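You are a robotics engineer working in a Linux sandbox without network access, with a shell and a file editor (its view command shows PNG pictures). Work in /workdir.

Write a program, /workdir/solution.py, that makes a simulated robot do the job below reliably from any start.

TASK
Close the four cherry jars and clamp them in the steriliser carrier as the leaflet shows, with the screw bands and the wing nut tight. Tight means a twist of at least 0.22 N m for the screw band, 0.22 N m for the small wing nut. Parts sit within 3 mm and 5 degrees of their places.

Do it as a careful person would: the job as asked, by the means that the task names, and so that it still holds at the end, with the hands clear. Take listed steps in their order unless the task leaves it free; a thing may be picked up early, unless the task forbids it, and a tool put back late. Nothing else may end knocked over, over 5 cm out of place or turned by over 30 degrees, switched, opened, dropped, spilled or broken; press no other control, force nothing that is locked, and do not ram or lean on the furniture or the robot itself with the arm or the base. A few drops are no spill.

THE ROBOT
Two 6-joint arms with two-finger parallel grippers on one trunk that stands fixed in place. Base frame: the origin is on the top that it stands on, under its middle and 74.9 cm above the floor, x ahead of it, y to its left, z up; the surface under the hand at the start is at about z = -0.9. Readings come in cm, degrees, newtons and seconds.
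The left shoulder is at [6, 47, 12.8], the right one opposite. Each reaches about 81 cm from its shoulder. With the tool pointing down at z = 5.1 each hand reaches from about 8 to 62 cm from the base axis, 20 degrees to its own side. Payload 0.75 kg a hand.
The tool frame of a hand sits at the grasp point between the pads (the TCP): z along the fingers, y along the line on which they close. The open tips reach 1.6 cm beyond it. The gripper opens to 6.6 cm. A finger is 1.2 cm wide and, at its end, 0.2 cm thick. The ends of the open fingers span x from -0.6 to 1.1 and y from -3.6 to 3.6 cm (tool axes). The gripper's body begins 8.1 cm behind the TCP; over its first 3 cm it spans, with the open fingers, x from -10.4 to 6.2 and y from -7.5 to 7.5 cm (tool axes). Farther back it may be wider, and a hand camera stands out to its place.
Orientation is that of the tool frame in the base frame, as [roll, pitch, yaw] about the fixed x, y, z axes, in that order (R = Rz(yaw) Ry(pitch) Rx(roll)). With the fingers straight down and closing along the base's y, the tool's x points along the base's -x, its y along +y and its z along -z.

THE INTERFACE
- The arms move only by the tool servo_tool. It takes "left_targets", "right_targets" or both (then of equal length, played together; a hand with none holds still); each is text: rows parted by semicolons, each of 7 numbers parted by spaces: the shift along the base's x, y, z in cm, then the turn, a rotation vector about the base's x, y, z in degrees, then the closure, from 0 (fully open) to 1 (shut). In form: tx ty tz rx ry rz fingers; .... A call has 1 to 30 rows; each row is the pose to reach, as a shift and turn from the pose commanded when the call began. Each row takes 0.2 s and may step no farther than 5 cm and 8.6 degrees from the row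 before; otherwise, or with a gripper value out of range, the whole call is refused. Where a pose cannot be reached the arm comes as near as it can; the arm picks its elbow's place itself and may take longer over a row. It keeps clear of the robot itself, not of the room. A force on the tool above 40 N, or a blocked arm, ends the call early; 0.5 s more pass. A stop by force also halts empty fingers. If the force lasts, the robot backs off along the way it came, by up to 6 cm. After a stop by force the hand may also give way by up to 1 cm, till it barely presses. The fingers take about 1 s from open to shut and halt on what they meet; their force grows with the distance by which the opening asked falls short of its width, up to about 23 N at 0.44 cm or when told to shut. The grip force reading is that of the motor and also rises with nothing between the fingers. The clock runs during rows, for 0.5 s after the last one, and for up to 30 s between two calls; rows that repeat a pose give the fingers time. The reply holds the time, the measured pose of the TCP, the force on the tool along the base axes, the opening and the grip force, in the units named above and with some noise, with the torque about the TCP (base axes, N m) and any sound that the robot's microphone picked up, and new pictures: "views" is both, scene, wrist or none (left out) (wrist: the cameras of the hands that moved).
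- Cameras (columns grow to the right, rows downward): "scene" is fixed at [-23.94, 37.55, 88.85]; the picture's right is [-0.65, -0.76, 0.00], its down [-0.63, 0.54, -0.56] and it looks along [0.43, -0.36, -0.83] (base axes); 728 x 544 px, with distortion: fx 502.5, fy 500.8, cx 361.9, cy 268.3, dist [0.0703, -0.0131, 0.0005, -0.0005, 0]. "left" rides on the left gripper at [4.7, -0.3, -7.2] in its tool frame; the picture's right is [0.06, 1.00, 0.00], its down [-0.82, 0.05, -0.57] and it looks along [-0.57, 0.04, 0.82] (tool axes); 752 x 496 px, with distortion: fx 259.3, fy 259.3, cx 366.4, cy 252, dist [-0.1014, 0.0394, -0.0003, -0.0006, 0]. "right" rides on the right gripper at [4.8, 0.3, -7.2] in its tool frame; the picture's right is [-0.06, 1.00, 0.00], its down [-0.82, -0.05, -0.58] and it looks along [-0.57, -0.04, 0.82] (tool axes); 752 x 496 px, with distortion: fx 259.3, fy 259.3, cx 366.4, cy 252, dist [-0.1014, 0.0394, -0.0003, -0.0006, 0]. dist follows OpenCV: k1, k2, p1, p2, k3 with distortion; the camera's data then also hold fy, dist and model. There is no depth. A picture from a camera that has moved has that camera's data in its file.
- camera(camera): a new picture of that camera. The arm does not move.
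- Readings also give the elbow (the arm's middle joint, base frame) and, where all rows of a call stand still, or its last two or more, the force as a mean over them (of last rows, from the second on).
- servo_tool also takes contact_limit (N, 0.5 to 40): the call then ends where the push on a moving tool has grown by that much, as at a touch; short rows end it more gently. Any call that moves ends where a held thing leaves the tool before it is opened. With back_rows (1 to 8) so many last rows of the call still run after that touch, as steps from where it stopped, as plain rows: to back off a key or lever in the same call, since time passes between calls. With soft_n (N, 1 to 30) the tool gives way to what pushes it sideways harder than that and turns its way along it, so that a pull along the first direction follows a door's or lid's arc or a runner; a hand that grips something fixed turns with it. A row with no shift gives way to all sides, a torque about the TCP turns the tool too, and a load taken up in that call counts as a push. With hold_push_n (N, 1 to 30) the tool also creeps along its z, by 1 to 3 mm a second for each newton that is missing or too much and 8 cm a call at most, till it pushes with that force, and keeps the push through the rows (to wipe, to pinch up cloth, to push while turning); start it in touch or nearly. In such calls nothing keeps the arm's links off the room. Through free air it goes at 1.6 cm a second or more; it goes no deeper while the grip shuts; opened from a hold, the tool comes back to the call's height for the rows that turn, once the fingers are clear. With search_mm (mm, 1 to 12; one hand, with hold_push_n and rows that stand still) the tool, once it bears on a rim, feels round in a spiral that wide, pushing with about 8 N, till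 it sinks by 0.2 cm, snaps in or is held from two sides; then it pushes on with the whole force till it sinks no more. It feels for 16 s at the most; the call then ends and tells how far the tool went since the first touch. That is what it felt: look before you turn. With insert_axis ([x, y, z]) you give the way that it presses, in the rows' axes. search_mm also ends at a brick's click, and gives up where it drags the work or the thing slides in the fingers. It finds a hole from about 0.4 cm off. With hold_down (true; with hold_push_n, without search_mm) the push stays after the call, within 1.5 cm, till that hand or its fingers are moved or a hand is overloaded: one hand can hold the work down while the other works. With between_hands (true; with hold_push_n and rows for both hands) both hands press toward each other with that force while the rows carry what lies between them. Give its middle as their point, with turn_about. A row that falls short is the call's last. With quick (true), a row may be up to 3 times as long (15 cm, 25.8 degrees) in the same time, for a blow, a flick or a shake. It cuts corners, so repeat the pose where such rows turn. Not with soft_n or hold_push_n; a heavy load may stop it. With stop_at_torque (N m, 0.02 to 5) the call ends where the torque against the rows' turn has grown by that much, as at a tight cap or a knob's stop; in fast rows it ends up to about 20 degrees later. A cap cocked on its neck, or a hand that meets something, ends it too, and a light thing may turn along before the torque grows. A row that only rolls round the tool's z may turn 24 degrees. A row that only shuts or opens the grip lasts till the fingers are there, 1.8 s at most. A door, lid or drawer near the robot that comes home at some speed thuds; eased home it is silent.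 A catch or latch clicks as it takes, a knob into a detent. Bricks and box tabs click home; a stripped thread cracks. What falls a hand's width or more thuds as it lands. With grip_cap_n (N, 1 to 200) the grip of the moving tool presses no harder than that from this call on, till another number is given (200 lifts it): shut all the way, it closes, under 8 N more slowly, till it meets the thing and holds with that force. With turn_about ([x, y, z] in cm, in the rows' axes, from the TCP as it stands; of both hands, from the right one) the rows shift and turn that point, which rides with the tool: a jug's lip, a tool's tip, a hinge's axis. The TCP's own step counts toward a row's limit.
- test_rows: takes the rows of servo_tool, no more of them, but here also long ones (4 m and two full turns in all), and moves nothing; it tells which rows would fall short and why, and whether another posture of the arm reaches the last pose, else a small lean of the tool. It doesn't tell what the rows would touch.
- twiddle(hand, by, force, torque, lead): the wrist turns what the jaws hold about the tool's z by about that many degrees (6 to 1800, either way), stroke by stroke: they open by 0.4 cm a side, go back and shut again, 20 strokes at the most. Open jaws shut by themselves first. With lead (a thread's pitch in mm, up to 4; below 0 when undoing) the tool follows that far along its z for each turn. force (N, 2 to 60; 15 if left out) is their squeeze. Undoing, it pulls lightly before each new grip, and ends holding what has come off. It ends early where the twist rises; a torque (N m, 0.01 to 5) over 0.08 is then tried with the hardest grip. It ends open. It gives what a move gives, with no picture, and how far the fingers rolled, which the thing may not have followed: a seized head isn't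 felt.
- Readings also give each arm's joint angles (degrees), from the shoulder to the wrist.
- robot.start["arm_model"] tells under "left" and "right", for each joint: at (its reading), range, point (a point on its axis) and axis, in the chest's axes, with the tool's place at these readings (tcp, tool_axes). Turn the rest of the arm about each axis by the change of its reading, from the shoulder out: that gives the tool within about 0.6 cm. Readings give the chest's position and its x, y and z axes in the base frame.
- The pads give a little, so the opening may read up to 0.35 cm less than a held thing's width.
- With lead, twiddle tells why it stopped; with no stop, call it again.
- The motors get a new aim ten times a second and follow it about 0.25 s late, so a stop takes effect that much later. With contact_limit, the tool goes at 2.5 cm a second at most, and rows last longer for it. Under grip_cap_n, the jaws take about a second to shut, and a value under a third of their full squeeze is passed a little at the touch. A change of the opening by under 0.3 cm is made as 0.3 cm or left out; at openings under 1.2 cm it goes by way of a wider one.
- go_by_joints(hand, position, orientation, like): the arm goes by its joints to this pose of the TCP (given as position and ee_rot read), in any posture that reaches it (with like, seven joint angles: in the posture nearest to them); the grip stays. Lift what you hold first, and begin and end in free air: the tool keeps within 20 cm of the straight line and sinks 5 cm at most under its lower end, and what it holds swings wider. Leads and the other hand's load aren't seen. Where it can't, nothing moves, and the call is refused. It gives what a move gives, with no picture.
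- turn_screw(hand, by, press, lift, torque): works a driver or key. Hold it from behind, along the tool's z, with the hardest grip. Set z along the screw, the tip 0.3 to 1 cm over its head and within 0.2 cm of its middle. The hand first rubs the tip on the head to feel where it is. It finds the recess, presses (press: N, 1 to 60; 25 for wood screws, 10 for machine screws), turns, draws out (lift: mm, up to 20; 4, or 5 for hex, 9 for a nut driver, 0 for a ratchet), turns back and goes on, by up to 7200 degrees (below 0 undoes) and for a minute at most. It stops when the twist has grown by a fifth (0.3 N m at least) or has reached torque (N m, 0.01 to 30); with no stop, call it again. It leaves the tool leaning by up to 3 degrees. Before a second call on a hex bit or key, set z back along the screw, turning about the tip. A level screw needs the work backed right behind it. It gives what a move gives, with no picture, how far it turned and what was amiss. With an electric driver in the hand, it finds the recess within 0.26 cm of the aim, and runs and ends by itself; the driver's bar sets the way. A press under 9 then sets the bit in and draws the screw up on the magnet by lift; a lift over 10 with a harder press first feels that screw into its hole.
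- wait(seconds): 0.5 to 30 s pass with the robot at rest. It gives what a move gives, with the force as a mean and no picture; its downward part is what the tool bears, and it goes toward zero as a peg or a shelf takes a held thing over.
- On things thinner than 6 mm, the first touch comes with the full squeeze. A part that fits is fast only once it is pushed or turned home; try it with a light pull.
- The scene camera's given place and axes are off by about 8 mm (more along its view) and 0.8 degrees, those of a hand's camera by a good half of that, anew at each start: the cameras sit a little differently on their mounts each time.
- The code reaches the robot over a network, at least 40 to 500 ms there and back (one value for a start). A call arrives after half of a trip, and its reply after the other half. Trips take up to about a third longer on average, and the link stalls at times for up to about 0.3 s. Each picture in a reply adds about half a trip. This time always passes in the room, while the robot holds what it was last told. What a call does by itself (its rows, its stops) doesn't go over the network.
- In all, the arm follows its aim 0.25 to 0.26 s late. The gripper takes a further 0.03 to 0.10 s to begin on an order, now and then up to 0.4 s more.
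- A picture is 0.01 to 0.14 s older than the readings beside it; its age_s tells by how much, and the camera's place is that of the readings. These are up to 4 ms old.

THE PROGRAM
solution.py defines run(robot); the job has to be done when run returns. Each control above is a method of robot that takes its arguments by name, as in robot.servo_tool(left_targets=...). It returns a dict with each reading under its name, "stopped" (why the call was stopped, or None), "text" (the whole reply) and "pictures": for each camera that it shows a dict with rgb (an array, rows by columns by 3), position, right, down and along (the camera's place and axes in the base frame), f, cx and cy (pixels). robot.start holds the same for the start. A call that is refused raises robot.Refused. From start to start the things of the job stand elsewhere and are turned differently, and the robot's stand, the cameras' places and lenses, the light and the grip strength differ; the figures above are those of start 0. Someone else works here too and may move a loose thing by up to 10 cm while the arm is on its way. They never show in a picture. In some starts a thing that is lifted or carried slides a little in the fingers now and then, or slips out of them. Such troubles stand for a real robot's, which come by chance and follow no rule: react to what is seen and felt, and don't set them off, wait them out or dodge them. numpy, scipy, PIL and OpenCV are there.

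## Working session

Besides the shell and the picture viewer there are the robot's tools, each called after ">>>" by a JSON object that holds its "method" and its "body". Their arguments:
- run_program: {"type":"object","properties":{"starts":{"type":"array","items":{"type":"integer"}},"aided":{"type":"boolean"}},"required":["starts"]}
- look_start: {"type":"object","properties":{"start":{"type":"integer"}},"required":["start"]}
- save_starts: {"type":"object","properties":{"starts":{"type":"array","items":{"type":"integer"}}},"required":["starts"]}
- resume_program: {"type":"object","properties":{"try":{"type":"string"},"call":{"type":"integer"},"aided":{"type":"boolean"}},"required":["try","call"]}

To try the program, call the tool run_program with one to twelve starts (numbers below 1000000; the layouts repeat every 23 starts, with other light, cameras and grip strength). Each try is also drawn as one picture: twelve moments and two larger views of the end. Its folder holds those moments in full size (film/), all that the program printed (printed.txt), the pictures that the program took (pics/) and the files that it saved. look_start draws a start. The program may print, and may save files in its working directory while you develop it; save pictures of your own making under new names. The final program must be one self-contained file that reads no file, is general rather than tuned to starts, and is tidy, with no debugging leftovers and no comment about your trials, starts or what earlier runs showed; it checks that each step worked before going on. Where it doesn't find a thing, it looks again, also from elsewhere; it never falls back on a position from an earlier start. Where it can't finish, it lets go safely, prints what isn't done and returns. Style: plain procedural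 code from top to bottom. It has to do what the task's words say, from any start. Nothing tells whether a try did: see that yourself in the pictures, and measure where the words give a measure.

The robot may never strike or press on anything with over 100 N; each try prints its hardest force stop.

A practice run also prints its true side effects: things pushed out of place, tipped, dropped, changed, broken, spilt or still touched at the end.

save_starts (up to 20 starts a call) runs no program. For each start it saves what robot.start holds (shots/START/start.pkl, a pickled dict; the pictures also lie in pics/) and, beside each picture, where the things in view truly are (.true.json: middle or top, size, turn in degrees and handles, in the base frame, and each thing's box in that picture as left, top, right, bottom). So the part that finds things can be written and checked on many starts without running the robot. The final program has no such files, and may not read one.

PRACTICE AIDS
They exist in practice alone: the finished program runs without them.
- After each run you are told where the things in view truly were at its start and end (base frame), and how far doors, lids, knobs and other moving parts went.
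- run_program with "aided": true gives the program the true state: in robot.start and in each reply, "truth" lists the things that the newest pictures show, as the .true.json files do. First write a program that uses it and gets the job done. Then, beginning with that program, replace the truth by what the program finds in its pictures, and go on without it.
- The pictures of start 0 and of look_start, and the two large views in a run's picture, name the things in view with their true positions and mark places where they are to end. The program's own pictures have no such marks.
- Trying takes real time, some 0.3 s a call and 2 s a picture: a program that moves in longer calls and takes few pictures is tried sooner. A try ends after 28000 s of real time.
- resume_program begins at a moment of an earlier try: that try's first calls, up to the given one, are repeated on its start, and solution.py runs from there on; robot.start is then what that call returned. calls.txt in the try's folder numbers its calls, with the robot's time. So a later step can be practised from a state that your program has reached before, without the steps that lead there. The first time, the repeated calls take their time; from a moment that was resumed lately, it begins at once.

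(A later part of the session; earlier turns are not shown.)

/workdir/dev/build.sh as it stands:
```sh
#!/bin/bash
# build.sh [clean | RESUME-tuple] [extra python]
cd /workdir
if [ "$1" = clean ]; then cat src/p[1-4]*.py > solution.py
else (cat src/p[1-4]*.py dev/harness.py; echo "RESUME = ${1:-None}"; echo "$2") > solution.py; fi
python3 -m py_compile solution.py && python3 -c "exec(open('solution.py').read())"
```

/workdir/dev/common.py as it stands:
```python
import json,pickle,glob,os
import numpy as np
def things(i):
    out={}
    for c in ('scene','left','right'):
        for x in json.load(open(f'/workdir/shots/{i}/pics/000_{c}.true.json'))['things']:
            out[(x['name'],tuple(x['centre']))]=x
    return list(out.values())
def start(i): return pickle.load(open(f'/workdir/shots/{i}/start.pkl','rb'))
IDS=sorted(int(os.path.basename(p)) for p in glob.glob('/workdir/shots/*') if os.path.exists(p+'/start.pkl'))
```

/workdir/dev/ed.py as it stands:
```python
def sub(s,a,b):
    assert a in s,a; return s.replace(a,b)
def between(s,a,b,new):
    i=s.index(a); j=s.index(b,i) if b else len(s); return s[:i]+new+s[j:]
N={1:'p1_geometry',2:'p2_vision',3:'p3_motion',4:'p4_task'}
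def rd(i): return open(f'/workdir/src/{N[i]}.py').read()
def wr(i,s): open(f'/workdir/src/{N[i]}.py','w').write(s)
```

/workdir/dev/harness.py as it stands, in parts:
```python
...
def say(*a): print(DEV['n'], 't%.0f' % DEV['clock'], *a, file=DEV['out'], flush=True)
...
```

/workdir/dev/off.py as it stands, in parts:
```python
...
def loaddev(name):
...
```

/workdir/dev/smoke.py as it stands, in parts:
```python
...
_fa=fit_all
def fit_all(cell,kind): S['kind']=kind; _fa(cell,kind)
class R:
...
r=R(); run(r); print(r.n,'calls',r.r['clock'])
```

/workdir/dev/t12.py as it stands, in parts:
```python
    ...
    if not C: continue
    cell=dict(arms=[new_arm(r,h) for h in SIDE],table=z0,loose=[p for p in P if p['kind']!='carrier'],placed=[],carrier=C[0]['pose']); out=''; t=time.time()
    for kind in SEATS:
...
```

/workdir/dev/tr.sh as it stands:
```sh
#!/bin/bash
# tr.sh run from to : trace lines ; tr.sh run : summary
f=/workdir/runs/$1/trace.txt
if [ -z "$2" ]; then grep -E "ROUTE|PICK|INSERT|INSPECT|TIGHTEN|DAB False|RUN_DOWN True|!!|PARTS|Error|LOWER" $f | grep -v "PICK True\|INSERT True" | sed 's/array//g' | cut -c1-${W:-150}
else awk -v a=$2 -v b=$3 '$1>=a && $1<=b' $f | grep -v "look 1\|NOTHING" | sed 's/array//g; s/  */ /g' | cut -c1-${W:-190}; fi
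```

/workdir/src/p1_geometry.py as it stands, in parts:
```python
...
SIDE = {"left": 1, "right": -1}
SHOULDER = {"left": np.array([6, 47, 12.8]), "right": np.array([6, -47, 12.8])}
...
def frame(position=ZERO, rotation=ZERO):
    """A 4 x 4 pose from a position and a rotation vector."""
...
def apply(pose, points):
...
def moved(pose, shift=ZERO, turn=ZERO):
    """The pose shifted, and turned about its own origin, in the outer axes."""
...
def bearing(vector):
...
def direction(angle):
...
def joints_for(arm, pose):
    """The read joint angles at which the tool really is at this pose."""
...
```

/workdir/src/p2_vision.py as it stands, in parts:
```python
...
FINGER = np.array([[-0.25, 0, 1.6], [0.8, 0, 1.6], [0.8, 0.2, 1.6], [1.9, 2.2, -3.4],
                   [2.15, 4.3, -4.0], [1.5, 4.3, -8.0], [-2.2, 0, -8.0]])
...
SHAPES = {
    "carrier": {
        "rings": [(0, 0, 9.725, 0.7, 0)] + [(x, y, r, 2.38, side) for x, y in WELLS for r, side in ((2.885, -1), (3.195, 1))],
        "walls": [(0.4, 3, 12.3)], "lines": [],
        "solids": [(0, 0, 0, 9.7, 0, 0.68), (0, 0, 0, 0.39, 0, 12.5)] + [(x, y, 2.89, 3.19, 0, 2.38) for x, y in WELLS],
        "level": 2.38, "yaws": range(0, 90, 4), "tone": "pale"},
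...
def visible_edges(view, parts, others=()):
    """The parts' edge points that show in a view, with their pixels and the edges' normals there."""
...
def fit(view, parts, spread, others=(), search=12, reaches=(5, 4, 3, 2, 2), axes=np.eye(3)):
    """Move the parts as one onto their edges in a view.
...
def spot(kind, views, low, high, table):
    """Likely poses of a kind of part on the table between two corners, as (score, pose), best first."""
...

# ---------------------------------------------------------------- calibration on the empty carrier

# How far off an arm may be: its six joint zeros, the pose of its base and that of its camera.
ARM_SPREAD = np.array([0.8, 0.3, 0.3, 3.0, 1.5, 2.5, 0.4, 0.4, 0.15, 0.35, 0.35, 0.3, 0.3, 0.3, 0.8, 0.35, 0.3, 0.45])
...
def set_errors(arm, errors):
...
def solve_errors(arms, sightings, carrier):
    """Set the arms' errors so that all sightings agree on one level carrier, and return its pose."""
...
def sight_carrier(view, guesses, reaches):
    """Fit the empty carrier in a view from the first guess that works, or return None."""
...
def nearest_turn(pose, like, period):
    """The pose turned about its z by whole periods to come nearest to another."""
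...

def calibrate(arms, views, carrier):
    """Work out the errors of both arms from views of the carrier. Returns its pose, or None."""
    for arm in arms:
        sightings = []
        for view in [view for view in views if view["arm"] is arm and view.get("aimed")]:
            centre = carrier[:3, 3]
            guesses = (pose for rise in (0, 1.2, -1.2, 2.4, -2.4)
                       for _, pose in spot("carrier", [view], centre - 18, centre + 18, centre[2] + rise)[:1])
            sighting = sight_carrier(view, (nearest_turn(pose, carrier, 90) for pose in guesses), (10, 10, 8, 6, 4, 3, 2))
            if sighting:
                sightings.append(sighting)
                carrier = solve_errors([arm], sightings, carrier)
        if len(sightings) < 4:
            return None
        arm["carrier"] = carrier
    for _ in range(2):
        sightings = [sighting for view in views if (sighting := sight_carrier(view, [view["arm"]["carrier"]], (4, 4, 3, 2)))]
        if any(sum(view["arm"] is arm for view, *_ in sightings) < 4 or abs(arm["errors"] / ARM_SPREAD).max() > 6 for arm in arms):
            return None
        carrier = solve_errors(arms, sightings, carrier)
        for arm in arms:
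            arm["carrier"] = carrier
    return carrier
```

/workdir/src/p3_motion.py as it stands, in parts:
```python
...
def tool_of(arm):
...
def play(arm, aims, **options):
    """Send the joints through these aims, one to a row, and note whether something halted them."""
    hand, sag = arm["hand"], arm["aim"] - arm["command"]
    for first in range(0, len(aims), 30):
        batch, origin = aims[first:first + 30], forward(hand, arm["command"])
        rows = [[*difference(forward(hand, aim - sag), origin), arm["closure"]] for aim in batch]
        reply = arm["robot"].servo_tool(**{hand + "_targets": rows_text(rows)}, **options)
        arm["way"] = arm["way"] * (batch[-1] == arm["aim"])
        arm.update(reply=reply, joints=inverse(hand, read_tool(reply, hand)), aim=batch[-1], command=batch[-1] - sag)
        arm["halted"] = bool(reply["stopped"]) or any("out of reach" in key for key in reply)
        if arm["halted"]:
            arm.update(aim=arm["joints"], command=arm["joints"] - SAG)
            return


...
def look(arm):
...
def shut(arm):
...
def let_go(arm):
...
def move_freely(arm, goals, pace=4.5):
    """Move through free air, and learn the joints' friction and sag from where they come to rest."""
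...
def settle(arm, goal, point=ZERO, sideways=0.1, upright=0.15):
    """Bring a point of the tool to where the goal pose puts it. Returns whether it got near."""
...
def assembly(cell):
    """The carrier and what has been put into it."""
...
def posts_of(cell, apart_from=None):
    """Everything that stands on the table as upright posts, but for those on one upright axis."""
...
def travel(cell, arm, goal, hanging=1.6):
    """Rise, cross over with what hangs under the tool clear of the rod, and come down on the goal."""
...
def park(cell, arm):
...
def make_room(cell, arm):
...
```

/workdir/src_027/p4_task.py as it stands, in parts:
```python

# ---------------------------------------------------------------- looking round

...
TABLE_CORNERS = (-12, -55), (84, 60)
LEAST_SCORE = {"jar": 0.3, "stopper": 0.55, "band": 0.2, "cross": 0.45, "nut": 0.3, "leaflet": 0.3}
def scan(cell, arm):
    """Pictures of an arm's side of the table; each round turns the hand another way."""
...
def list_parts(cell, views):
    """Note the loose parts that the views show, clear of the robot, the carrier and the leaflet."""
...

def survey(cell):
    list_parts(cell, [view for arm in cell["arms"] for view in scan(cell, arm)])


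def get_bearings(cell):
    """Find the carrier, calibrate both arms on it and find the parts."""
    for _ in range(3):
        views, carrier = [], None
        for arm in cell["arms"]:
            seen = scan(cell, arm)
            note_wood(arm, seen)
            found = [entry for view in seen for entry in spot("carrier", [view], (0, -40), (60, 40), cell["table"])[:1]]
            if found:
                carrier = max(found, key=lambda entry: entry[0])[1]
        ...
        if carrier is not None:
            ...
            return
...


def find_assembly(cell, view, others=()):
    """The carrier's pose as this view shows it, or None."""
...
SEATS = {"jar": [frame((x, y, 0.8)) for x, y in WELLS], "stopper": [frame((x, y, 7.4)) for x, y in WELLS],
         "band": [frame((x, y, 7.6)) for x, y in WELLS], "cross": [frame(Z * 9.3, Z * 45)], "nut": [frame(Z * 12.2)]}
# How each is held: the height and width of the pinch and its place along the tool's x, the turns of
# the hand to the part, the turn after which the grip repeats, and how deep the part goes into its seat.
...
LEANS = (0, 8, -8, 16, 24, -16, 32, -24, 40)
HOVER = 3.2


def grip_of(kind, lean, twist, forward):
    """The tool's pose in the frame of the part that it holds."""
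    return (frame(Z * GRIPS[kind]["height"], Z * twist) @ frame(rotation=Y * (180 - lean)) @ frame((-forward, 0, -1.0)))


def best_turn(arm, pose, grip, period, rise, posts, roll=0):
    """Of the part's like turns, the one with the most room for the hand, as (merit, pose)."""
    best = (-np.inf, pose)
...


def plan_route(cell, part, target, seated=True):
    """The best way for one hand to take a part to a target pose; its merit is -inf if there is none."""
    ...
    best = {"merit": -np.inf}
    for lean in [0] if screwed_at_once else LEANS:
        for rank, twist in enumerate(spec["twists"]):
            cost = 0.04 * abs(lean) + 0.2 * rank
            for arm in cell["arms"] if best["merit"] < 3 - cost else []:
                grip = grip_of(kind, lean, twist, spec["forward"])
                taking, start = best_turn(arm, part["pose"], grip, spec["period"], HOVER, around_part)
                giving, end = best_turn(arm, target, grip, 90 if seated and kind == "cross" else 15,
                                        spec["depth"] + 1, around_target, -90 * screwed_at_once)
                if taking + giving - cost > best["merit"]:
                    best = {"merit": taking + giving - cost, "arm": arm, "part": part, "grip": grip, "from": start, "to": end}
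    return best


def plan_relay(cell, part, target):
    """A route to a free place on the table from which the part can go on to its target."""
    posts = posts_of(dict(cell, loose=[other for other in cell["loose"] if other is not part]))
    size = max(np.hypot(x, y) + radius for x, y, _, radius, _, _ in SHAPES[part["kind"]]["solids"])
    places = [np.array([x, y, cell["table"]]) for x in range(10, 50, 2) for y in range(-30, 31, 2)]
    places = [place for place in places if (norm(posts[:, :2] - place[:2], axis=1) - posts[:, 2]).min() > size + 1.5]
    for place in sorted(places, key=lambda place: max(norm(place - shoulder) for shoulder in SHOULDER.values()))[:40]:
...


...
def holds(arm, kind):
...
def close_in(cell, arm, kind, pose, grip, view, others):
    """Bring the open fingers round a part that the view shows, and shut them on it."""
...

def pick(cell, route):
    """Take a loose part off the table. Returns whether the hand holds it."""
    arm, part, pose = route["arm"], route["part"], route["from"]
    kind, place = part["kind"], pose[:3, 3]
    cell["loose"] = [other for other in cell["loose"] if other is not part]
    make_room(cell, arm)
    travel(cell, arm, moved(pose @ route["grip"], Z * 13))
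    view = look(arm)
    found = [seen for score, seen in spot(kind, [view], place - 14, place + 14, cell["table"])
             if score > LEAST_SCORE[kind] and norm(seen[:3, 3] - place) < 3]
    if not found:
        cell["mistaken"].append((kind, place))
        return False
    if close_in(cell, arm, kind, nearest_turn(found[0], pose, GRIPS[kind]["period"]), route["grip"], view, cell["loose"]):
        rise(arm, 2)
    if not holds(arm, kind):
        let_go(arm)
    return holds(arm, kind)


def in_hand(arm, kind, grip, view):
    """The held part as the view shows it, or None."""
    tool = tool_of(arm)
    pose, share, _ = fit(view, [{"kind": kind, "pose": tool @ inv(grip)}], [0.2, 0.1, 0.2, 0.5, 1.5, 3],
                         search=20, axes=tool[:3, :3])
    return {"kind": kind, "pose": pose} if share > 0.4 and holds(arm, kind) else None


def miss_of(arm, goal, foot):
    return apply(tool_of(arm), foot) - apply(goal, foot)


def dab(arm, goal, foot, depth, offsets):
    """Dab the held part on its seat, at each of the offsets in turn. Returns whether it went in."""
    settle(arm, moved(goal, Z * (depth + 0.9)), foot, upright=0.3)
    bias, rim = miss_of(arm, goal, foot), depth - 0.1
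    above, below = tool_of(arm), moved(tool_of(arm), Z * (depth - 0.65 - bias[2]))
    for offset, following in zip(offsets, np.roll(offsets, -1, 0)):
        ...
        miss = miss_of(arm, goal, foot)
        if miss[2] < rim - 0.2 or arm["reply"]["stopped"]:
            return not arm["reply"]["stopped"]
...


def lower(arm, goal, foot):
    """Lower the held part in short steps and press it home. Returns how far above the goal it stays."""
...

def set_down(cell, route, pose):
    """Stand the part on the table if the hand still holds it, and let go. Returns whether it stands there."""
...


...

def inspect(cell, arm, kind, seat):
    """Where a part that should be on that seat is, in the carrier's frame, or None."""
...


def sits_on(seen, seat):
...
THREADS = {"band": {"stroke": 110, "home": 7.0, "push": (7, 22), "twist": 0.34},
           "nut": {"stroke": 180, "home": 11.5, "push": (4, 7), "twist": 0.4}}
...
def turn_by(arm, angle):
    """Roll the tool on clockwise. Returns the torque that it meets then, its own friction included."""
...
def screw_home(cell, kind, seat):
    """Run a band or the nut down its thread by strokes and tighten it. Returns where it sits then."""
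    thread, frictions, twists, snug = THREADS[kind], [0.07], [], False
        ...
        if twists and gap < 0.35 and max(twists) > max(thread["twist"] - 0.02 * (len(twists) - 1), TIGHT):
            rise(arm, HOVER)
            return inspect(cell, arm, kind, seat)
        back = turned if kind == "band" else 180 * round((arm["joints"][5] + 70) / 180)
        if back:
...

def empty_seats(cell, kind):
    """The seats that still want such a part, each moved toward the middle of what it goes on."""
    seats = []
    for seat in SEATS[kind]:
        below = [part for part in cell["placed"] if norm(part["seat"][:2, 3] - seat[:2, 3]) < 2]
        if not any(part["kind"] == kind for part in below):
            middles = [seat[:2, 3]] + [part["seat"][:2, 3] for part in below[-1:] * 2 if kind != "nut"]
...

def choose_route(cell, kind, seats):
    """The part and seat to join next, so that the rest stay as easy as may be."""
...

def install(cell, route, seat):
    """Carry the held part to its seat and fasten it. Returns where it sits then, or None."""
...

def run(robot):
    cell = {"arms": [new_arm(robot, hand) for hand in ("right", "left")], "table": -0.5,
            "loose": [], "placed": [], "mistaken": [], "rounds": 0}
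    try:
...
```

```bash
cd /workdir/dev && export OMP_NUM_THREADS=1 && cat > t20.py <<'EOF'
from off import *
import glob
for d in sorted(glob.glob('/workdir/runs/027_*')):
    D=loaddev(d.split('/')[-1]); L={l[0]:l for l in D['log']}; out=[]
    n0=min(n for n,c in D['cells'].items() if 'carrier' in c); car=D['cells'][n0]['carrier']
    for n in D['views']:
        if 'circle' in L[n][2]:
            v=D['V'][n]; part=dict(kind='carrier',pose=car); pose,share,_=fit(v,[part],[2,2,2,4,4,10],reaches=(4,4,3,2))
            out.append('%s%.2f/%d'%(L[n][1][0],share,len(visible_edges(v,[dict(part,pose=pose)])[0])))
    print(d[-7:],*out)
EOF
python3 t20.py
```

```text
_start0 r0.92/418 r0.93/422 r0.97/400 r0.87/418 r0.94/435 r0.90/432 l0.99/418 l0.99/398 l0.98/405 l0.99/416 l0.96/433 l0.97/433
_start1 r0.87/406 r0.92/421 r0.96/384 r0.87/419 r0.92/431 r0.91/419 l0.97/413 l0.97/424 l0.98/427 l0.98/414 l0.96/434 l1.00/434
start10 r0.93/418 r0.94/390 r0.99/400 r0.87/419 r0.94/430 r0.96/430 l0.96/418 l0.98/415 l0.99/425 l0.93/415 l0.96/434 l0.99/435
start11 r0.92/407 r0.96/419 r0.98/398 r0.93/419 r0.92/433 r0.93/428 l0.95/405 l0.97/420 l0.99/415 l0.94/415 l0.96/430 l0.96/429
start12 r0.92/421 r0.93/418 r0.98/431 r0.87/411 r0.96/422 r0.92/421 l0.94/422 l0.98/419 l0.99/418 l0.96/411 l0.99/430 l0.98/433
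start13 r0.94/426 r0.95/410 r0.98/424 r0.87/415 r0.95/431 r0.97/430 l0.98/427 l0.95/418 l0.99/426 l0.95/416 l0.98/425 l0.99/423
_start2 r0.96/417 r0.93/420 r0.98/417 r0.90/417 r0.93/432 r0.96/428 l0.92/408 l0.96/406 l0.96/394 l0.98/418 l0.98/436 l0.97/432
_start3 r0.91/417 r0.89/397 r0.98/395 r0.70/417 r0.88/432 r0.91/430 l0.94/418 l0.98/422 l0.97/425 l0.93/417 l0.93/435 l0.97/430
_start4 r0.97/392 r0.95/411 r0.98/419 r0.89/416 r0.97/429 r0.98/433 l0.95/412 l0.98/422 l0.98/409 l1.00/418 l0.98/435 l1.00/430
_start7 r0.97/425 r0.98/424 r0.97/431 r0.85/416 r0.95/424 r0.95/430 l0.98/406 l0.99/416 l0.99/422 l0.99/418 l0.97/435 l0.98/435
_start8 r0.92/409 r0.92/411 r0.98/421 r0.90/418 r0.97/421 r0.96/422 l0.95/415 l0.99/389 l0.98/409 l0.98/415 l0.97/430 l0.99/430 r0.92/416 r0.93/419 r0.98/413 r0.92/417 r0.94/433 r0.93/432 l0.97/414 l0.98/398 l0.98/410 l0.99/417 l0.96/433 l0.98/429
_start9 r0.96/417 r0.95/389 r0.98/405 r0.86/417 r0.95/424 r0.97/432 l0.96/371 l0.97/413 l0.99/418 l0.98/379 l0.99/424 l0.97/431
```

```bash
cd /workdir/dev && export OMP_NUM_THREADS=1 && grep " CAL " ../runs/027_start8/trace.txt | sed 's/  */ /g' && cat > t21.py <<'EOF'
from off import *
D=loaddev('027_start8'); L={l[0]:l for l in D['log']}
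n0=min(n for n,c in D['cells'].items() if 'carrier' in c); car=D['cells'][n0]['carrier']; print(car[:3,3],bearing(car[:,0]))
for a in D['cell']['arms']: set_errors(a,np.zeros(18))
for n in list(D['views'])[:24]:
    v=D['V'][n]
    if 'circle' in L[n][2]:
        o=[]
        for rise in (0,1.2,-1.2,2.4,-2.4):
            for s,p in spot('carrier',[v],car[:3,3]-18,car[:3,3]+18,car[2,3]+rise)[:1]:
                pose,share,_=fit(v,[dict(kind='carrier',pose=p)],[2,2,2,4,4,10],reaches=(10,10,8,6,4,3,2)); o.append('%.2f>%.2f'%(s,share))
        print(n,L[n][1],*o)
    else: print(n,L[n][1],'scan',[(round(s,2),p[:2,3]) for s,p in spot("carrier", [v], (0, -40), (60, 40), -.5)[:1]])
EOF
python3 t21.py
```

```text
50 t105 CAL cpu 3.5 None [-0. -0. 0.1 4.3 -0.1 -1.1 -0. -0. -0. 0.1 0.1 0. 0.3 -0.3 -0.2 -0.4 0.4 0.5] [0. 0. 0. 0. 0. 0. 0. 0. 0. 0. 0. 0. 0. 0. 0. 0. 0. 0.]
100 t215 CAL cpu 5.8 [26.7 -0.32 -0.33] [-0.8 -0.1 0.2 4.3 -0.1 -0.7 0.2 -0.1 0.1 -0. -0.1 -0.1 0.3 -0.4 -0.2 -0.5 0.4 0.5] [-0.3 -0.2 0.5 1.8 0.6 -2.8 -0.2 0.1 -0.1 0.2 -0. -0. 0. 0. -0. 0.1 0.4 0.4]
[26.7  -0.32 -0.33] 87.77012209126143
3 right scan [(0.65, array([30. , -1.4]))]
5 right scan [(0.32, array([29.8, -2. ]))]
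7 right scan [(0.51, array([29.4, -3.2]))]
9 right scan [(0.32, array([29.6, -3. ]))]
11 right scan [(0.38, array([29. , -5.6]))]
13 right scan [(0.23, array([28.2, -7.2]))]
15 right 0.66>0.54 0.55>0.51 0.67>0.55 0.43>0.36 0.67>0.48
17 right 0.64>0.47 0.65>0.53 0.61>0.44 0.59>0.92 0.55>0.49
19 right 0.68>0.98 0.57>0.55 0.71>0.98 0.46>0.67 0.71>0.98
21 right 0.32>0.45 0.25>0.26 0.39>0.54 0.21>0.33 0.42>0.55
23 right 0.62>0.97 0.51>0.46 0.69>0.97 0.44>0.37 0.69>0.97
25 right 0.67>0.96 0.60>0.96 0.69>0.96 0.49>0.56 0.68>0.51
28 left scan [(0.73, array([25.6, -2.2]))]
30 left scan [(0.62, array([24.8, -3. ]))]
32 left scan [(0.35, array([25.2, -1.8]))]
34 left scan [(0.38, array([26. , -1.8]))]
36 left scan [(0.32, array([26.2, -0.8]))]
38 left scan [(0.21, array([38.8, 24.8]))]
40 left 0.72>0.95 0.66>0.95 0.71>0.95 0.54>0.95 0.70>0.51
42 left 0.65>0.99 0.59>0.99 0.66>0.99 0.47>0.52 0.67>0.77
44 left 0.68>0.98 0.64>0.98 0.70>0.98 0.51>0.53 0.69>0.63
46 left 0.34>0.98 0.35>0.65 0.26>0.43 0.34>0.98 0.26>0.43
48 left 0.72>0.97 0.73>0.97 0.70>0.97 0.69>0.97 0.65>0.60
50 left 0.70>0.99 0.71>0.99 0.70>0.99 0.62>0.99 0.67>0.69
```

```bash
cd /workdir && cat > /tmp/e.py <<'EOF'
exec(open('/workdir/dev/ed.py').read())
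s=rd(2)
s=between(s,'def calibrate','    for _ in range(2):','''def calibrate(arms, views, carrier):
    """Work out the errors of both arms from views of the carrier. Returns its pose, or None."""
    for arm in arms:
        sightings = []
        for view in [view for view in views if view["arm"] is arm and view.get("aimed")] * 2:
            if any(view is sighting[0] for sighting in sightings):
                continue
            centre = carrier[:3, 3]
            guesses = (nearest_turn(pose, carrier, 90) for rise in (0, 1.2, -1.2, 2.4, -2.4)
                       for _, pose in spot("carrier", [view], centre - 18, centre + 18, centre[2] + rise)[:1])
            if sighting := sight_carrier(view, guesses, (10, 10, 8, 6, 4, 3, 2)):
                sightings.append(sighting)
                carrier = solve_errors([arm], sightings, carrier)
        arm["carrier"] = carrier
''')
s=sub(s,'''

# ---------------------------------------------------------------- calibration''','''

def turned_over(kind, pose):
    """The pose of a part that stands on its head in the same place."""
    return pose @ frame(Z * max(solid[5] for solid in SHAPES[kind]["solids"]), X * 180)


def upside_down(view, kind, pose):
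    return False


# ---------------------------------------------------------------- calibration''')
wr(2,s)

s=rd(4)
s=s.replace('arm["reply"]["stopped"]','arm["halted"]')
s=between(s,'def survey','def get_bearings','''def survey(cell):
    """Look over the whole table anew."""
    views = [view for arm in cell["arms"] for view in scan(cell, arm)]
    if not cell["placed"]:
        for _, pose in spot("carrier", views, *TABLE_CORNERS, cell["table"])[:1]:
            cell["carrier"] = pose
    list_parts(cell, views)


''')
s=between(s,'# How each is held','LEANS =','''# How each is held: the height and width of the pinch and its place along the tool's x, the turns of the
# hand to the part and the turn after which the grip repeats; how deep the part goes into its seat, and
# how much of that may be left when it is let go.
GRIPS = {
    "jar": {"height": 4.9, "widths": [5.5], "forward": 0.25, "twists": [0], "period": 15, "depth": 1.6, "left": 0.9},
    "stopper": {"height": 1.1, "widths": [4.8], "forward": 0.25, "twists": [0], "period": 15, "depth": 0.6, "left": 0.25},
    "band": {"height": 1.15, "widths": [5.65], "forward": 0.25, "twists": [0], "period": 15, "depth": 1.0, "left": 0.3},
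    "cross": {"height": 1.35, "widths": [2.3], "forward": 0.25, "twists": [45, 20, 70], "period": 90, "depth": 3.2, "left": 0.6},
    "nut": {"height": 0.9, "widths": [1.7, 5.3], "forward": 0.15, "twists": [-22, 22, 0, 90], "period": 180, "depth": 0.3,
            "left": 0.3},
}
''')
s=between(s,'def grip_of','def best_turn','''def grip_of(kind, lean, twist, forward):
    """The tool's pose in the frame of the part that it holds."""
    height = GRIPS[kind]["height"] + 0.004 * abs(lean) * (kind == "stopper")
    return frame(Z * height, Z * twist) @ frame(rotation=Y * (180 - lean)) @ frame((-forward, 0, -1.0))


''')
s=between(s,'    for lean in [0] if','def plan_relay','''    for lean in [0] if screwed_at_once else LEANS:
        for rank, twist in enumerate(spec["twists"]):
            for arm in cell["arms"]:
                way = (kind, arm["hand"], lean, twist)
                cost = 0.04 * abs(lean) + 0.2 * rank
                cost += 0.5 * sum(old == way and norm(place - part["pose"][:3, 3]) < 2 for old, place in cell["tried"])
                if best["merit"] >= 3 - cost:
                    continue
                grip = grip_of(kind, lean, twist, spec["forward"])
                taking, start = best_turn(arm, part["pose"], grip, spec["period"], HOVER, around_part)
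                giving, end = best_turn(arm, target, grip, 90 if seated and kind == "cross" else 15,
                                        spec["depth"] + 1, around_target, -90 * screwed_at_once)
                if taking + giving - cost > best["merit"]:
                    best = {"merit": taking + giving - cost, "way": way, "arm": arm, "part": part, "grip": grip,
                            "from": start, "to": end}
    return best


''')
s=between(s,'def plan_relay','# ------------------------------------------------','''def free_places(cell, part):
    """Places on the table where there is room for the part."""
    posts = posts_of(dict(cell, loose=[other for other in cell["loose"] if other is not part]))
    size = max(np.hypot(x, y) + radius for x, y, _, radius, _, _ in SHAPES[part["kind"]]["solids"])
    places = [np.array([x, y, cell["table"]]) for x in range(10, 50, 2) for y in range(-30, 31, 2)]
    return [place for place in places if (norm(posts[:, :2] - place[:2], axis=1) - posts[:, 2]).min() > size + 1.5]


def plan_relay(cell, part, target):
    """A route to a free place on the table from which the part can go on to its target, or None."""
    places = sorted(free_places(cell, part), key=lambda place: max(norm(place - shoulder) for shoulder in SHOULDER.values()))
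    for place in places[:40]:
        route = plan_route(cell, part, frame(place), seated=False)
        if route["merit"] > -np.inf and plan_route(cell, dict(part, pose=route["to"]), target)["merit"] > -np.inf:
            return route
    return None


''')
s=between(s,'def pick','def miss_of','''def pick(cell, route):
    """Take a loose part off the table. Returns whether the hand holds it upright."""
    arm, part, pose = route["arm"], route["part"], route["from"]
    kind, place = part["kind"], pose[:3, 3]
    cell["loose"] = [other for other in cell["loose"] if other is not part]
    cell["tried"].append((route["way"], place))
    make_room(cell, arm)
    if not travel(cell, arm, moved(pose @ route["grip"], Z * 13)):
        return False
    view = look(arm)
    found = [seen for score, seen in spot(kind, [view], place - 14, place + 14, cell["table"])
             if score > LEAST_SCORE[kind] and norm(seen[:3, 3] - place) < 3]
    if not found:
        cell["mistaken"].append((kind, place))
        return False
    if close_in(cell, arm, kind, nearest_turn(found[0], pose, GRIPS[kind]["period"]), route["grip"], view, cell["loose"]):
        rise(arm, 2)
        if upside_down(view, kind, found[0]):
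            turn_over(cell, route)
    if not holds(arm, kind):
        let_go(arm)
    return holds(arm, kind)


def in_hand(arm, kind, grip, view):
    """The held part as the view shows it, also where it has slid down in the fingers, or None."""
    tool = tool_of(arm)
    fits = [fit(view, [{"kind": kind, "pose": moved(tool @ inv(grip), -Z * slide)}], [0.2, 0.1, 0.2, 0.5, 1.5, 3],
                search=20, axes=tool[:3, :3]) for slide in (0, 0.4, 0.8)]
    pose, share, _ = fits[np.argmax([share - 0.03 * rank for rank, (_, share, _) in enumerate(fits)])]
    return {"kind": kind, "pose": pose} if share > 0.4 and holds(arm, kind) else None


''')
s=sub(s,'''    bias, rim = miss_of(arm, goal, foot), depth - 0.1
''','''    bias, rim = miss_of(arm, goal, foot), depth - 0.1
''')
wr(4,s)
EOF
python3 /tmp/e.py; grep -n "def dab" -A16 src/p4_task.py | head -5; W=150 dev/tr.sh 027_start7 270 290
```

```text
244:def dab(arm, goal, foot, depth, offsets):
245-    """Dab the held part on its seat, at each of the offsets in turn. Returns whether it went in."""
246-    settle(arm, moved(goal, Z * (depth + 0.9)), foot, upright=0.3)
247-    bias, rim = miss_of(arm, goal, foot), depth - 0.1
248-    above, below = tool_of(arm), moved(tool_of(arm), Z * (depth - 0.65 - bias[2]))
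270 t427 . r insert>dab 3 [26.74 9.45 10.75] tl [15.9 13.4] q5 41.6 F [-1.1, -5.5, -2.8] Tz -0.06 w 4.76 32.9 
270 t427 DAB False
271 t427 fit insert>in_hand stopper [26.79 9.6 7.9 ] yaw 38 d [-0. 0. 0. 0.02 0.01 -0.04] share 0.92 TRUE [27.3, 9.9] 8.0 yaw -154.0 tilt 3
271 t427 fit insert>find_assembly carrier [31.55 6.06 -0.98] yaw 6 d [-0.05 -0. 0.02 -0. -0.09 -0.24] share 0.61 TRUE [32.0, 6.3] -0.8 yaw -84.0 tilt 
272 t428 . r insert>dab>settle 2 [26.9 9.86 11.4 ] tl [17.1 14.2] q5 42.1 F [-0.7, -2.6, -0.6] Tz 0.03 w 4.76 33.2 
273 t430 . r insert>dab>settle 2 [26.73 9.55 10.87] tl [16.8 13.4] q5 42.2 F [0.6, 2.7, 1.1] Tz -0.02 w 4.76 32.6 
274 t430 . r insert>dab>settle 2 [26.63 9.74 10.9 ] tl [16.6 14. ] q5 42.2 F [-0.7, -2.9, -1.0] Tz 0.06 w 4.76 33.2 
275 t432 . r insert>dab 7 [26.69 9.68 9.94] tl [17.4 13.9] q5 43.0 F [0.0, 1.2, 7.9] Tz -0.07 w 4.76 33.4 
276 t434 . r insert>dab 3 [26.53 9.67 10.65] tl [16.9 13.7] q5 42.5 F [-1.2, -1.0, -3.3] Tz -0.03 w 4.76 33.3 
277 t436 . r insert>dab 7 [26.72 9.66 9.89] tl [17.1 13.8] q5 42.7 F [-1.5, -2.7, 4.4] Tz 0.01 w 4.76 33.2 
278 t437 . r insert>dab 3 [26.51 9.57 10.63] tl [16.4 13.4] q5 41.8 F [-0.6, 1.4, -2.6] Tz -0.07 w 4.76 32.5 
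279 t439 . r insert>dab 7 [26.69 9.65 9.86] tl [17. 13.8] q5 42.5 F [0.7, 2.2, 7.3] Tz 0.03 w 4.76 33.5 
280 t440 . r insert>dab 4 [26.65 9.57 11.03] tl [17. 13.3] q5 42.3 F [-1.0, -5.6, -4.3] Tz -0.05 w 4.76 32.9 
280 t440 DAB False
281 t441 fit insert>in_hand stopper [26.78 9.75 8.06] yaw 38 d [ 0. 0. -0. 0.02 -0.01 -0.03] share 0.92 TRUE [27.3, 10.0] 8.2 yaw -154.0 tilt 2
281 t441 fit insert>find_assembly carrier [31.56 6.07 -1. ] yaw 6 d [ 0.01 0.01 -0.01 -0.03 -0.13 0.05] share 0.61 TRUE [32.0, 6.3] -0.8 yaw -84.0 til
282 t442 . r insert>dab>settle 2 [26.71 9.81 11.07] tl [17.1 13.9] q5 42.3 F [2.4, 6.2, 1.3] Tz 0.05 w 4.76 33.0 
283 t443 . r insert>dab>settle 2 [26.68 9.52 10.99] tl [16.9 13.2] q5 41.9 F [-0.4, -1.5, -1.7] Tz 0.0 w 4.76 33.0 
284 t444 . r insert>dab>settle 2 [26.61 9.73 11.07] tl [16.7 13.8] q5 42.0 F [0.0, 0.6, -0.2] Tz 0.03 w 4.76 32.6 
285 t446 . r insert>dab 8 [26.83 9.83 9.94] tl [17.5 13.9] q5 42.8 F [0.4, 2.6, 6.5] Tz 0.03 w 4.76 32.9 
286 t447 . r insert>dab 4 [26.6 9.55 10.51] tl [16.9 12.9] q5 42.4 F [-0.8, 0.0, -3.7] Tz -0.05 w 4.76 32.9 
287 t450 . r insert>dab 8 [26.67 9.79 9.91] tl [17.2 13.8] q5 43.1 F [-0.2, 3.4, 8.5] Tz -0.03 w 4.76 33.2 
288 t451 . r insert>dab 4 [26.62 9.55 10.98] tl [16.8 12.8] q5 41.9 F [1.6, 3.1, -1.7] Tz -0.04 w 4.76 32.9 
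289 t453 . r insert>dab 9 [26.63 9.63 9.83] tl [17.1 13.3] q5 42.6 F [0.5, 3.6, 11.1] Tz 0.07 w 4.76 33.2 
290 t455 . r insert>dab 4 [26.63 9.6 10.66] tl [17.2 13. ] q5 42.5 F [-0.7, -1.8, -3.6] Tz -0.05 w 4.76 32.6 
290 t455 DAB False
```

```bash
cd /workdir && cat > /tmp/e.py <<'EOF'
exec(open('/workdir/dev/ed.py').read())
s=rd(4)
s=sub(s,'def dab(arm, goal, foot, depth, offsets):','def dab(arm, goal, foot, depth, hang, offsets):')
s=sub(s,'if miss[2] < rim - 0.2 or arm["halted"]:','if miss[2] < rim - max(0.2 - hang / 2, 0.08) or arm["halted"]:')
s=between(s,'def set_down','def inspect','''def set_down(cell, arm, kind, grip, pose):
    """Stand the part on the table if the hand still holds it, and let go. Returns whether it stands there."""
    if holds(arm, kind):
        travel(cell, arm, moved(pose @ grip, Z * 2), grip[2, 3])
    arrived = holds(arm, kind)
    if arrived:
        if held := in_hand(arm, kind, grip, look(arm)):
            grip = inv(held["pose"]) @ tool_of(arm)
        settle(arm, moved(pose @ grip, Z * 0.6), sideways=0.3, upright=0.3)
        lower(arm, pose @ grip, inv(grip)[:3, 3])
        cell["loose"].append({"kind": kind, "pose": pose})
    let_go(arm)
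    return arrived


def take_over(cell, arm, kind, pose, grip):
    """Reach from the side for a part that the other hand holds out, and shut the fingers on it."""
    travel(cell, arm, pose @ frame(Z * 9) @ grip)
    for distance in (5, 2.5, 0, None):
        pose, share, _ = fit(look(arm), [{"kind": kind, "pose": pose}], [0.7, 0.7, 0.7, 1, 1, 1], search=30)
        if share < 0.4 or not settle(arm, pose @ frame(Z * (distance or 0)) @ grip, sideways=0.3, upright=0.2):
            return False
    shut(arm)
    return holds(arm, kind)


def turn_over(cell, route):
    """Pass a part that lay upside down to the other hand, which stands it on the table upright."""
    giver, kind, posts = route["arm"], route["part"]["kind"], posts_of(cell)
    taker = next(arm for arm in cell["arms"] if arm is not giver)
    grip = grip_of(kind, 0, 90, GRIPS[kind]["forward"])
    pose = best_turn(giver, frame(MEETING_POINT, -X * 90 * SIDE[giver["hand"]]), route["grip"], 15, 0, posts)[1]
    passed = travel(cell, giver, pose @ route["grip"], route["grip"][2, 3])
    if passed:
        pose = best_turn(taker, turned_over(kind, tool_of(giver) @ inv(route["grip"])), grip, 180, 0, posts)[1]
        passed = take_over(cell, taker, kind, pose, grip)
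        free = giver if passed else taker
        let_go(free)
        move_freely(free, [joints_for(free, tool_of(free) @ frame(-Z * back)) for back in (2, 4, 6, 8)])
        park(cell, free)
    if passed:
        places = sorted(free_places(cell, route["part"]), key=lambda place: abs(norm(place - SHOULDER[taker["hand"]]) - 36))
        pose = max((best_turn(taker, frame(place), grip, 15, HOVER, posts) for place in places[:20]), key=lambda pair: pair[0])[1]
        set_down(cell, taker, kind, grip, pose)
    else:
        set_down(cell, giver, kind, route["grip"], route["from"])


def insert(cell, arm, kind, grip, seat):
    """Put the held part, which hovers over its seat, into it. Returns whether it went in."""
    depth, dabs = GRIPS[kind]["depth"], np.arange(24)
    spiral = direction(137.5 * dabs) * 0.035 * np.sqrt(np.maximum(dabs - 2, 0))[:, None]
    for offsets in np.split(spiral, 8):
        view = look(arm)
        held = in_hand(arm, kind, grip, view)
        carrier = find_assembly(cell, view, [held]) if held else None
        if carrier is None:
            return False
        grip = inv(held["pose"]) @ tool_of(arm)
        target = carrier @ seat
        goal, foot = (target if kind == "cross" else nearest_turn(target, held["pose"], 1)) @ grip, inv(grip)[:3, 3]
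        # A stopper hangs a little short of home, as the fingertips meet the jar's rim first.
        hang = max(depth - apply(grip, FINGER[:2])[:, 2].min(), 0) * (kind == "stopper")
        # The nut sinks so little that the rod's top has to be felt first.
        if kind == "nut":
            offsets = np.vstack([0.5 * X, offsets])
        if dab(arm, goal, foot, depth, hang, offsets) and holds(arm, kind):
            if lower(arm, moved(goal, Z * hang), foot) < GRIPS[kind]["left"]:
                return True
            rise(arm, depth + 1 - miss_of(arm, goal, foot)[2])
    return False


''')
s=sub(s,'HOVER = 3.2\n','HOVER = 3.2\nMEETING_POINT = (25, 0, 46)\n')
s=sub(s,'''by strokes and tighten it. Returns where it sits then."""''','''by strokes and tighten it."""''')
s=sub(s,'''            rise(arm, HOVER)
            return inspect(cell, arm, kind, seat)
''','''            return
''')
s=between(s,'def empty_seats','def choose_route','''def empty_seats(cell, kind):
    taken = [part["seat"][:2, 3] for part in cell["placed"] if part["kind"] == kind]
    return [seat for seat in SEATS[kind] if all(norm(seat[:2, 3] - place) > 2 for place in taken)]


''')
s=between(s,'def install','def run(','''def install(cell, route):
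    """Carry the held part to its seat, fasten it and note it as placed. Returns whether that worked."""
    arm, grip, kind = route["arm"], route["grip"], route["part"]["kind"]
    seat, above = inv(cell["carrier"]) @ route["to"], GRIPS[kind]["depth"] + 1.5
    arrived = travel(cell, arm, moved(route["to"] @ grip, Z * above), grip[2, 3])
    for tries_left in (2, 1, 0):
        if not (arrived and insert(cell, arm, kind, grip, seat)):
            set_down(cell, arm, kind, grip, route["from"])
            return False
        if kind == "nut":
            start = arm["joints"][5]
            turn_by(arm, THREADS[kind]["stroke"])
            seat = seat @ frame(rotation=Z * (start - arm["joints"][5]))
        let_go(arm)
        rise(arm, HOVER)
        seen = inspect(cell, arm, kind, seat)
        if seen is None:
            return False
        if sits_on(seen, seat):
            break
        if not (tries_left and close_in(cell, arm, kind, cell["carrier"] @ seen, grip, look(arm), assembly(cell))):
            raise RuntimeError(f"a {kind} sits askew")
        rise(arm, above)
    if kind in THREADS:
        screw_home(cell, kind, seen)
        seat[2, 3] = THREADS[kind]["home"]
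    cell["placed"].append({"kind": kind, "seat": seat})
    return True


def fit_all(cell, kind):
    """Put every part of one kind in its place."""
    setbacks = 0
    while seats := empty_seats(cell, kind):
        if setbacks > 6:
            raise RuntimeError(f"a {kind} could not be put in its place")
        if any(part["kind"] == kind for part in cell["loose"]):
            part, index, route = choose_route(cell, kind, seats)
            if route["merit"] == -np.inf:
                route = plan_relay(cell, part, cell["carrier"] @ seats[index])
                if route and pick(cell, route) and set_down(cell, route["arm"], kind, route["grip"], route["to"]):
                    setbacks += 0.5
                    continue
            elif pick(cell, route) and install(cell, route):
                setbacks = 0
                continue
        setbacks += 1
        survey(cell)


''')
s=sub(s,'"mistaken": [], "rounds"','"mistaken": [], "tried": [], "rounds"')
wr(4,s)
EOF
python3 /tmp/e.py; sed -i "s/placed=\[\],carrier/placed=[],tried=[],carrier/" dev/t12.py; dev/build.sh None; export OMP_NUM_THREADS=1; cd dev; (python3 t12.py 0 1 2 3 4 6 7 8 9 10 11 > /tmp/a.txt &  python3 t12.py 12 13 14 15 16 17 18 19 20 21 22 > /tmp/b.txt; wait); cat /tmp/a.txt /tmp/b.txt; python3 smoke.py 0
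```

```text
0  | l0(3.0) l0(3.0) l0(2.9) l0(2.7)  | r0(3.0) l0(2.9) r0(2.9) r8(2.4)  | r0(3.0) r0(2.9) r8(2.4) r16(1.9)  | l0(2.2)  | l0(2.9)  27s
1  | l0(3.0) l0(2.9) l0(2.9) l8(2.4)  | r0(3.0) r0(2.9) l8(2.6) r16(2.2)  | r0(3.0) r0(2.8) l16(2.3) r16(1.8)  | l0(2.3)  | l0(2.5)  34s
2  | l0(2.9) l0(2.9) l16(2.3) l16(1.9)  | r0(3.0) r8(2.6) r16(2.1) l24(1.6)  | r0(3.0) r0(2.4) r16(2.0) r24(1.4)  | l0(2.2)  | l0(2.9)  53s
3  | l0(3.0) l0(2.9) l0(2.9) r8(2.3)  | r0(3.0) r0(2.9) r8(2.4) r16(2.2)  | r0(3.0) r0(2.9) r8(2.4) r16(2.1)  | l0(2.0)  | l0(2.8)  14s
4  | l0(3.0) l0(3.0) l8(2.6) l16(2.1)  | r0(3.0) l8(2.6) l16(2.3) r16(2.0)  | r0(3.0) l16(2.3) r8(2.0) l24(2.0)  | l0(2.2)  | l0(3.0)  56s
6  | l0(3.0) l0(2.9) l0(2.9) l16(2.1)  | r0(3.0) r8(2.6) r16(1.8) r24(1.4)  | r0(3.0) l0(2.8) r8(2.4) l24(1.9)  | l0(2.2)  | l0(2.0)  53s
7  | l0(3.0) l0(3.0) l0(2.9) l16(2.2)  | r0(3.0) l0(2.9) r24(1.9) r24(1.7)  | r0(3.0) r16(2.0) r16(1.8) l24(1.6)  | l0(2.2)  | l0(2.9)  21s
8  | l0(3.0) l0(2.9) l0(2.9) r24(1.9)  | r0(3.0) r0(3.0) r0(2.9) r8(2.7)  | r0(3.0) r0(3.0) r0(2.9) r8(2.6)  | l0(2.2)  | l0(2.9)  33s
9  | l0(3.0) l0(2.9) l0(2.9) l0(2.7)  | r0(3.0) l0(2.5) r8(2.4) l32(1.3)  | r0(3.0) r8(2.1) l24(2.0) l16(1.9)  | l0(2.2)  | l0(2.9)  42s
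10  | l0(3.0) l0(2.9) l8(2.3) l16(2.0)  | r0(3.0) r0(2.8) r16(2.2) r16(1.9)  | r0(3.0) r0(2.8) r16(2.2) r16(1.8)  | l0(2.2)  | l0(2.9)  40s
11  | l0(3.0) l0(3.0) l0(2.9) l0(2.7)  | r0(3.0) r0(2.9) l0(2.8) r8(2.5)  | r0(3.0) r0(2.9) r8(2.5) l8(2.5)  | l0(2.2)  | RELAY[17.5 39. ]>[14.  0.] l16(0.7)  36s
12  | l0(3.0) l0(2.9) l0(2.9) l0(2.3)  | r0(2.8) l8(2.5) r8(2.5) l16(2.0)  | l0(2.9) r0(2.8) r8(2.3) l24(1.8)  | l0(2.2)  | l0(3.0)  38s
13  | l0(3.0) l0(3.0) l0(2.9) r24(1.8)  | r0(3.0) r0(2.9) r0(2.6) r16(2.2)  | r0(3.0) r0(2.9) r0(2.6) r16(2.2)  | l0(2.2)  | l0(2.9)  32s
14  | l0(3.0) l0(2.9) l0(2.9) l16(2.3)  | l0(2.9) r8(2.7) r16(2.3) l40(1.2)  | r8(2.7) l8(2.6) r16(2.0) l16(1.6)  | l0(2.2)  | l0(3.0)  36s
15  | l0(3.0) l0(2.9) l8(2.4) r32(1.5)  | r0(3.0) r0(2.9) r0(2.9) r0(2.8)  | r0(3.0) r0(3.0) r0(2.9) r8(2.6)  | l0(2.0)  | l0(2.6)  23s
16  | l0(3.0) l0(2.9) l0(2.5) r16(1.7)  | r0(3.0) r0(3.0) r0(2.9) r0(2.9)  | r0(3.0) r0(3.0) r0(2.9) r0(2.8)  | l8(2.0)  | l0(2.5)  26s
17  | l0(3.0) l0(3.0) l0(2.9) l0(2.3)  | r0(3.0) r0(2.9) l0(2.8) r0(2.8)  | r0(3.0) r0(2.9) r0(2.8) r8(2.3)  | l16(1.8)  | l0(2.8)  21s
18  | l0(3.0) l0(2.9) l0(2.9) l0(2.6)  | r0(3.0) l8(2.7) r0(2.6) l16(2.2)  | r0(3.0) r0(2.6) r16(2.1) l24(1.8)  | l0(2.2)  | l0(2.6)  37s
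19  | l0(3.0) l0(2.9) r0(2.8) l0(2.3)  | r0(3.0) r0(2.9) r0(2.9) l8(2.3)  | r0(2.9) r0(2.8) r0(2.7) r16(2.1)  | l0(1.9)  | l0(2.3)  28s
20  | l0(3.0) l0(2.9) l0(2.9) l0(2.3)  | r0(3.0) l0(2.9) r8(2.6) r16(1.9)  | r0(3.0) r0(2.4) l8(2.4) r16(1.4)  | l8(1.9)  | l0(1.9)  17s
22  | l0(3.0) l0(2.9) l0(2.9) l0(2.7)  | r0(3.0) r0(2.9) l16(2.3) r16(2.1)  | r0(3.0) r0(2.8) r16(2.2) r16(1.7)  | l0(2.2)  | l0(2.7)  31s
Done: the jars are closed and clamped.
503 calls 657.400000000006
```

```bash
cd /workdir && cat > dev/x_flip.py <<'EOF'
def upside_down(*a): return True
def fit_all(cell, kind):
    if kind != "jar": return
    spots = {}
    for rnd in range(2):
        for kind in ("stopper", "band"):
            parts = [p for p in cell["loose"] if p["kind"] == kind]
            part = parts[-1] if rnd == 0 else min(parts + [spots[kind]], key=lambda p: abs(norm(p["pose"][:2, 3] - spots[kind]["pose"][:2, 3]) - 1))
            route = max((plan_route(cell, part, cell["carrier"] @ s) for s in SEATS[kind]), key=lambda r: r["merit"])
            say("FLIP", route["way"], part["pose"][:2, 3])
            pick(cell, route)
            spots[kind] = cell["loose"][-1]
        if rnd == 0: survey(cell)
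EOF
dev/build.sh None "$(cat dev/x_flip.py)"; cd dev; sed -i "s/^def fit_all(cell,kind): S\['kind'\]=kind; _fa(cell,kind)/_pk=pick\ndef pick(cell,route): S['kind']=route['part']['kind']; return _pk(cell,route)/" smoke.py; OMP_NUM_THREADS=1 python3 smoke.py 0; grep -A45 FLIP /tmp/trace.txt | grep -v "look 1" | sed 's/  */ /g' | cut -c1-130 | sed -n 12,42p
```

```text
Done: the jars are closed and clamped.
158 calls 243.99999999999915
61 t102 . r pick>close_in>shut 2 [ 28.77 -17.2 2.19] tl [0.1 0.1] q5 -1.3 F [0.8, -0.8, 0.9] Tz 0.5 w 4.8 0.0 
62 t103 . r pick>pick>rise 3 [ 28.84 -17.1 4.35] tl [0.3 0.3] q5 -1.3 F [0.8, -0.8, 0.9] Tz 0.5 w 4.8 0.0 
63 t107 . r pick>turn_over>travel 16 [25.18 -2.71 46.79] tl [-0.5 57.3] q5 -7.4 F [0.8, -0.8, 0.9] Tz 0.5 w 4.8 0.0 
64 t112 . l turn_over>take_over>travel 22 [24.66 9.4 47.55] tl [ -1.4 -57.2] q5 -76.2 F [0.6, -1.1, 0.6] Tz 0.0 w 6.6 0.2 
65 t113 fit pick>turn_over>take_over stopper [24.94 -2.51 45.82] yaw 1 d [0. 0. 0. 0. 0. 0.] share 1.00 
66 t115 . l turn_over>take_over>settle 5 [24.96 4.61 46.88] tl [ 0.6 -57.3] q5 -79.6 F [0.6, -1.1, 0.6] Tz 0.0 w 6.6 0.2 
67 t116 . l turn_over>take_over>settle 2 [24.95 4.6 46.27] tl [ 0.5 -57.3] q5 -80.5 F [0.6, -1.1, 0.6] Tz 0.0 w 6.6 0.2 
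68 t116 fit pick>turn_over>take_over stopper [24.94 -2.51 45.82] yaw 1 d [0. 0. 0. 0. 0. 0.] share 1.00 
69 t118 . l turn_over>take_over>settle 3 [24.97 2.1 46.71] tl [ 0.6 -57.3] q5 -80.7 F [0.6, -1.1, 0.6] Tz 0.0 w 6.6 0.2 
70 t119 . l turn_over>take_over>settle 2 [25.03 2.13 46.34] tl [ 0.6 -57.3] q5 -81.1 F [0.6, -1.1, 0.6] Tz 0.0 w 6.6 0.2 
71 t119 fit pick>turn_over>take_over stopper [24.94 -2.51 45.82] yaw 1 d [0. 0. 0. 0. 0. 0.] share 1.00 
72 t121 . l turn_over>take_over>settle 3 [24.97 -0.4 46.66] tl [ 0.5 -57.3] q5 -81.6 F [0.6, -1.1, 0.6] Tz 0.0 w 6.6 0.2 
73 t121 fit pick>turn_over>take_over stopper [24.94 -2.51 45.82] yaw 1 d [0. 0. 0. 0. 0. 0.] share 1.00 
74 t122 . l turn_over>take_over>shut 1 [24.97 -0.4 46.66] tl [ 0.5 -57.3] q5 -81.6 F [0.6, -1.1, 0.6] Tz 0.5 w 4.8 0.2 
75 t123 . l turn_over>take_over>shut 2 [24.97 -0.4 46.66] tl [ 0.5 -57.3] q5 -81.6 F [0.6, -1.1, 0.6] Tz 0.5 w 4.8 0.2 
76 t124 . r pick>turn_over>let_go 1 [25.2 -2.81 46.92] tl [-0.4 57.3] q5 -7.5 F [0.8, -0.8, 0.9] Tz 0.5 w 4.8 0.0 
77 t125 . r pick>turn_over>let_go 2 [25.2 -2.81 46.92] tl [-0.4 57.3] q5 -7.5 F [0.8, -0.8, 0.9] Tz 0.0 w 6.6 0.0 
78 t126 . r pick>pick>turn_over 3 [ 25.14 -11.22 47.26] tl [-0.1 57.3] q5 -8.5 F [0.8, -0.8, 0.9] Tz 0.0 w 6.6 0.0 
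79 t130 . r turn_over>park>travel 15 [ 28.44 -41.38 28.55] tl [1.9 0. ] q5 -36.5 F [0.8, -0.8, 0.9] Tz 0.0 w 6.6 0.0 
80 t135 . l turn_over>set_down>travel 22 [40.15 29.79 4.11] tl [4.8 2.8] q5 -4.5 F [0.6, -1.1, 0.6] Tz 0.5 w 4.8 0.2 
81 t136 fit turn_over>set_down>in_hand stopper [40.11 30.01 1.1 ] yaw -118 d [0. 0. 0. 0. 0. 0.] share 1.00 
81 t136 fit turn_over>set_down>in_hand stopper [40.11 30.01 0.7 ] yaw -118 d [0. 0. 0. 0. 0. 0.] share 1.00 
81 t136 fit turn_over>set_down>in_hand stopper [40.11 30.01 0.3 ] yaw -118 d [0. 0. 0. 0. 0. 0.] share 1.00 
82 t137 . l turn_over>set_down>settle 3 [38.21 29.89 2.51] tl [-0.2 0.2] q5 2.1 F [0.6, -1.1, 0.6] Tz 0.0 w 4.8 0.2 
83 t138 . l turn_over>set_down>lower 4 [38.21 29.89 1.93] tl [-0.2 0.2] q5 2.1 F [0.6, -1.1, 0.6] Tz 0.5 w 4.8 0.2 
84 t140 . l turn_over>set_down>lower 4 [37.82 30.1 1.28] tl [-1.3 0.8] q5 2.1 F [0.6, -1.1, 0.6] Tz 0.0 w 4.8 0.2 
84 t140 LOWER -0.81
--
88 t143 FLIP ('band', 'right', 0, 0) [ 40.2 -28.8]
89 t146 . l make_room>park>travel 10 [27.35 41.89 28.44] tl [ 0.5 -0. ] q5 37.6 F [0.6, -1.1, 0.6] Tz 0.0 w 6.6 0.2 
90 t148 . r pick>pick>travel 7 [ 40.37 -29.2 14.7 ] tl [-1.3 -0.6] q5 -7.2 F [0.8, -0.8, 0.9] Tz 0.0 w 6.6 0.0 
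```

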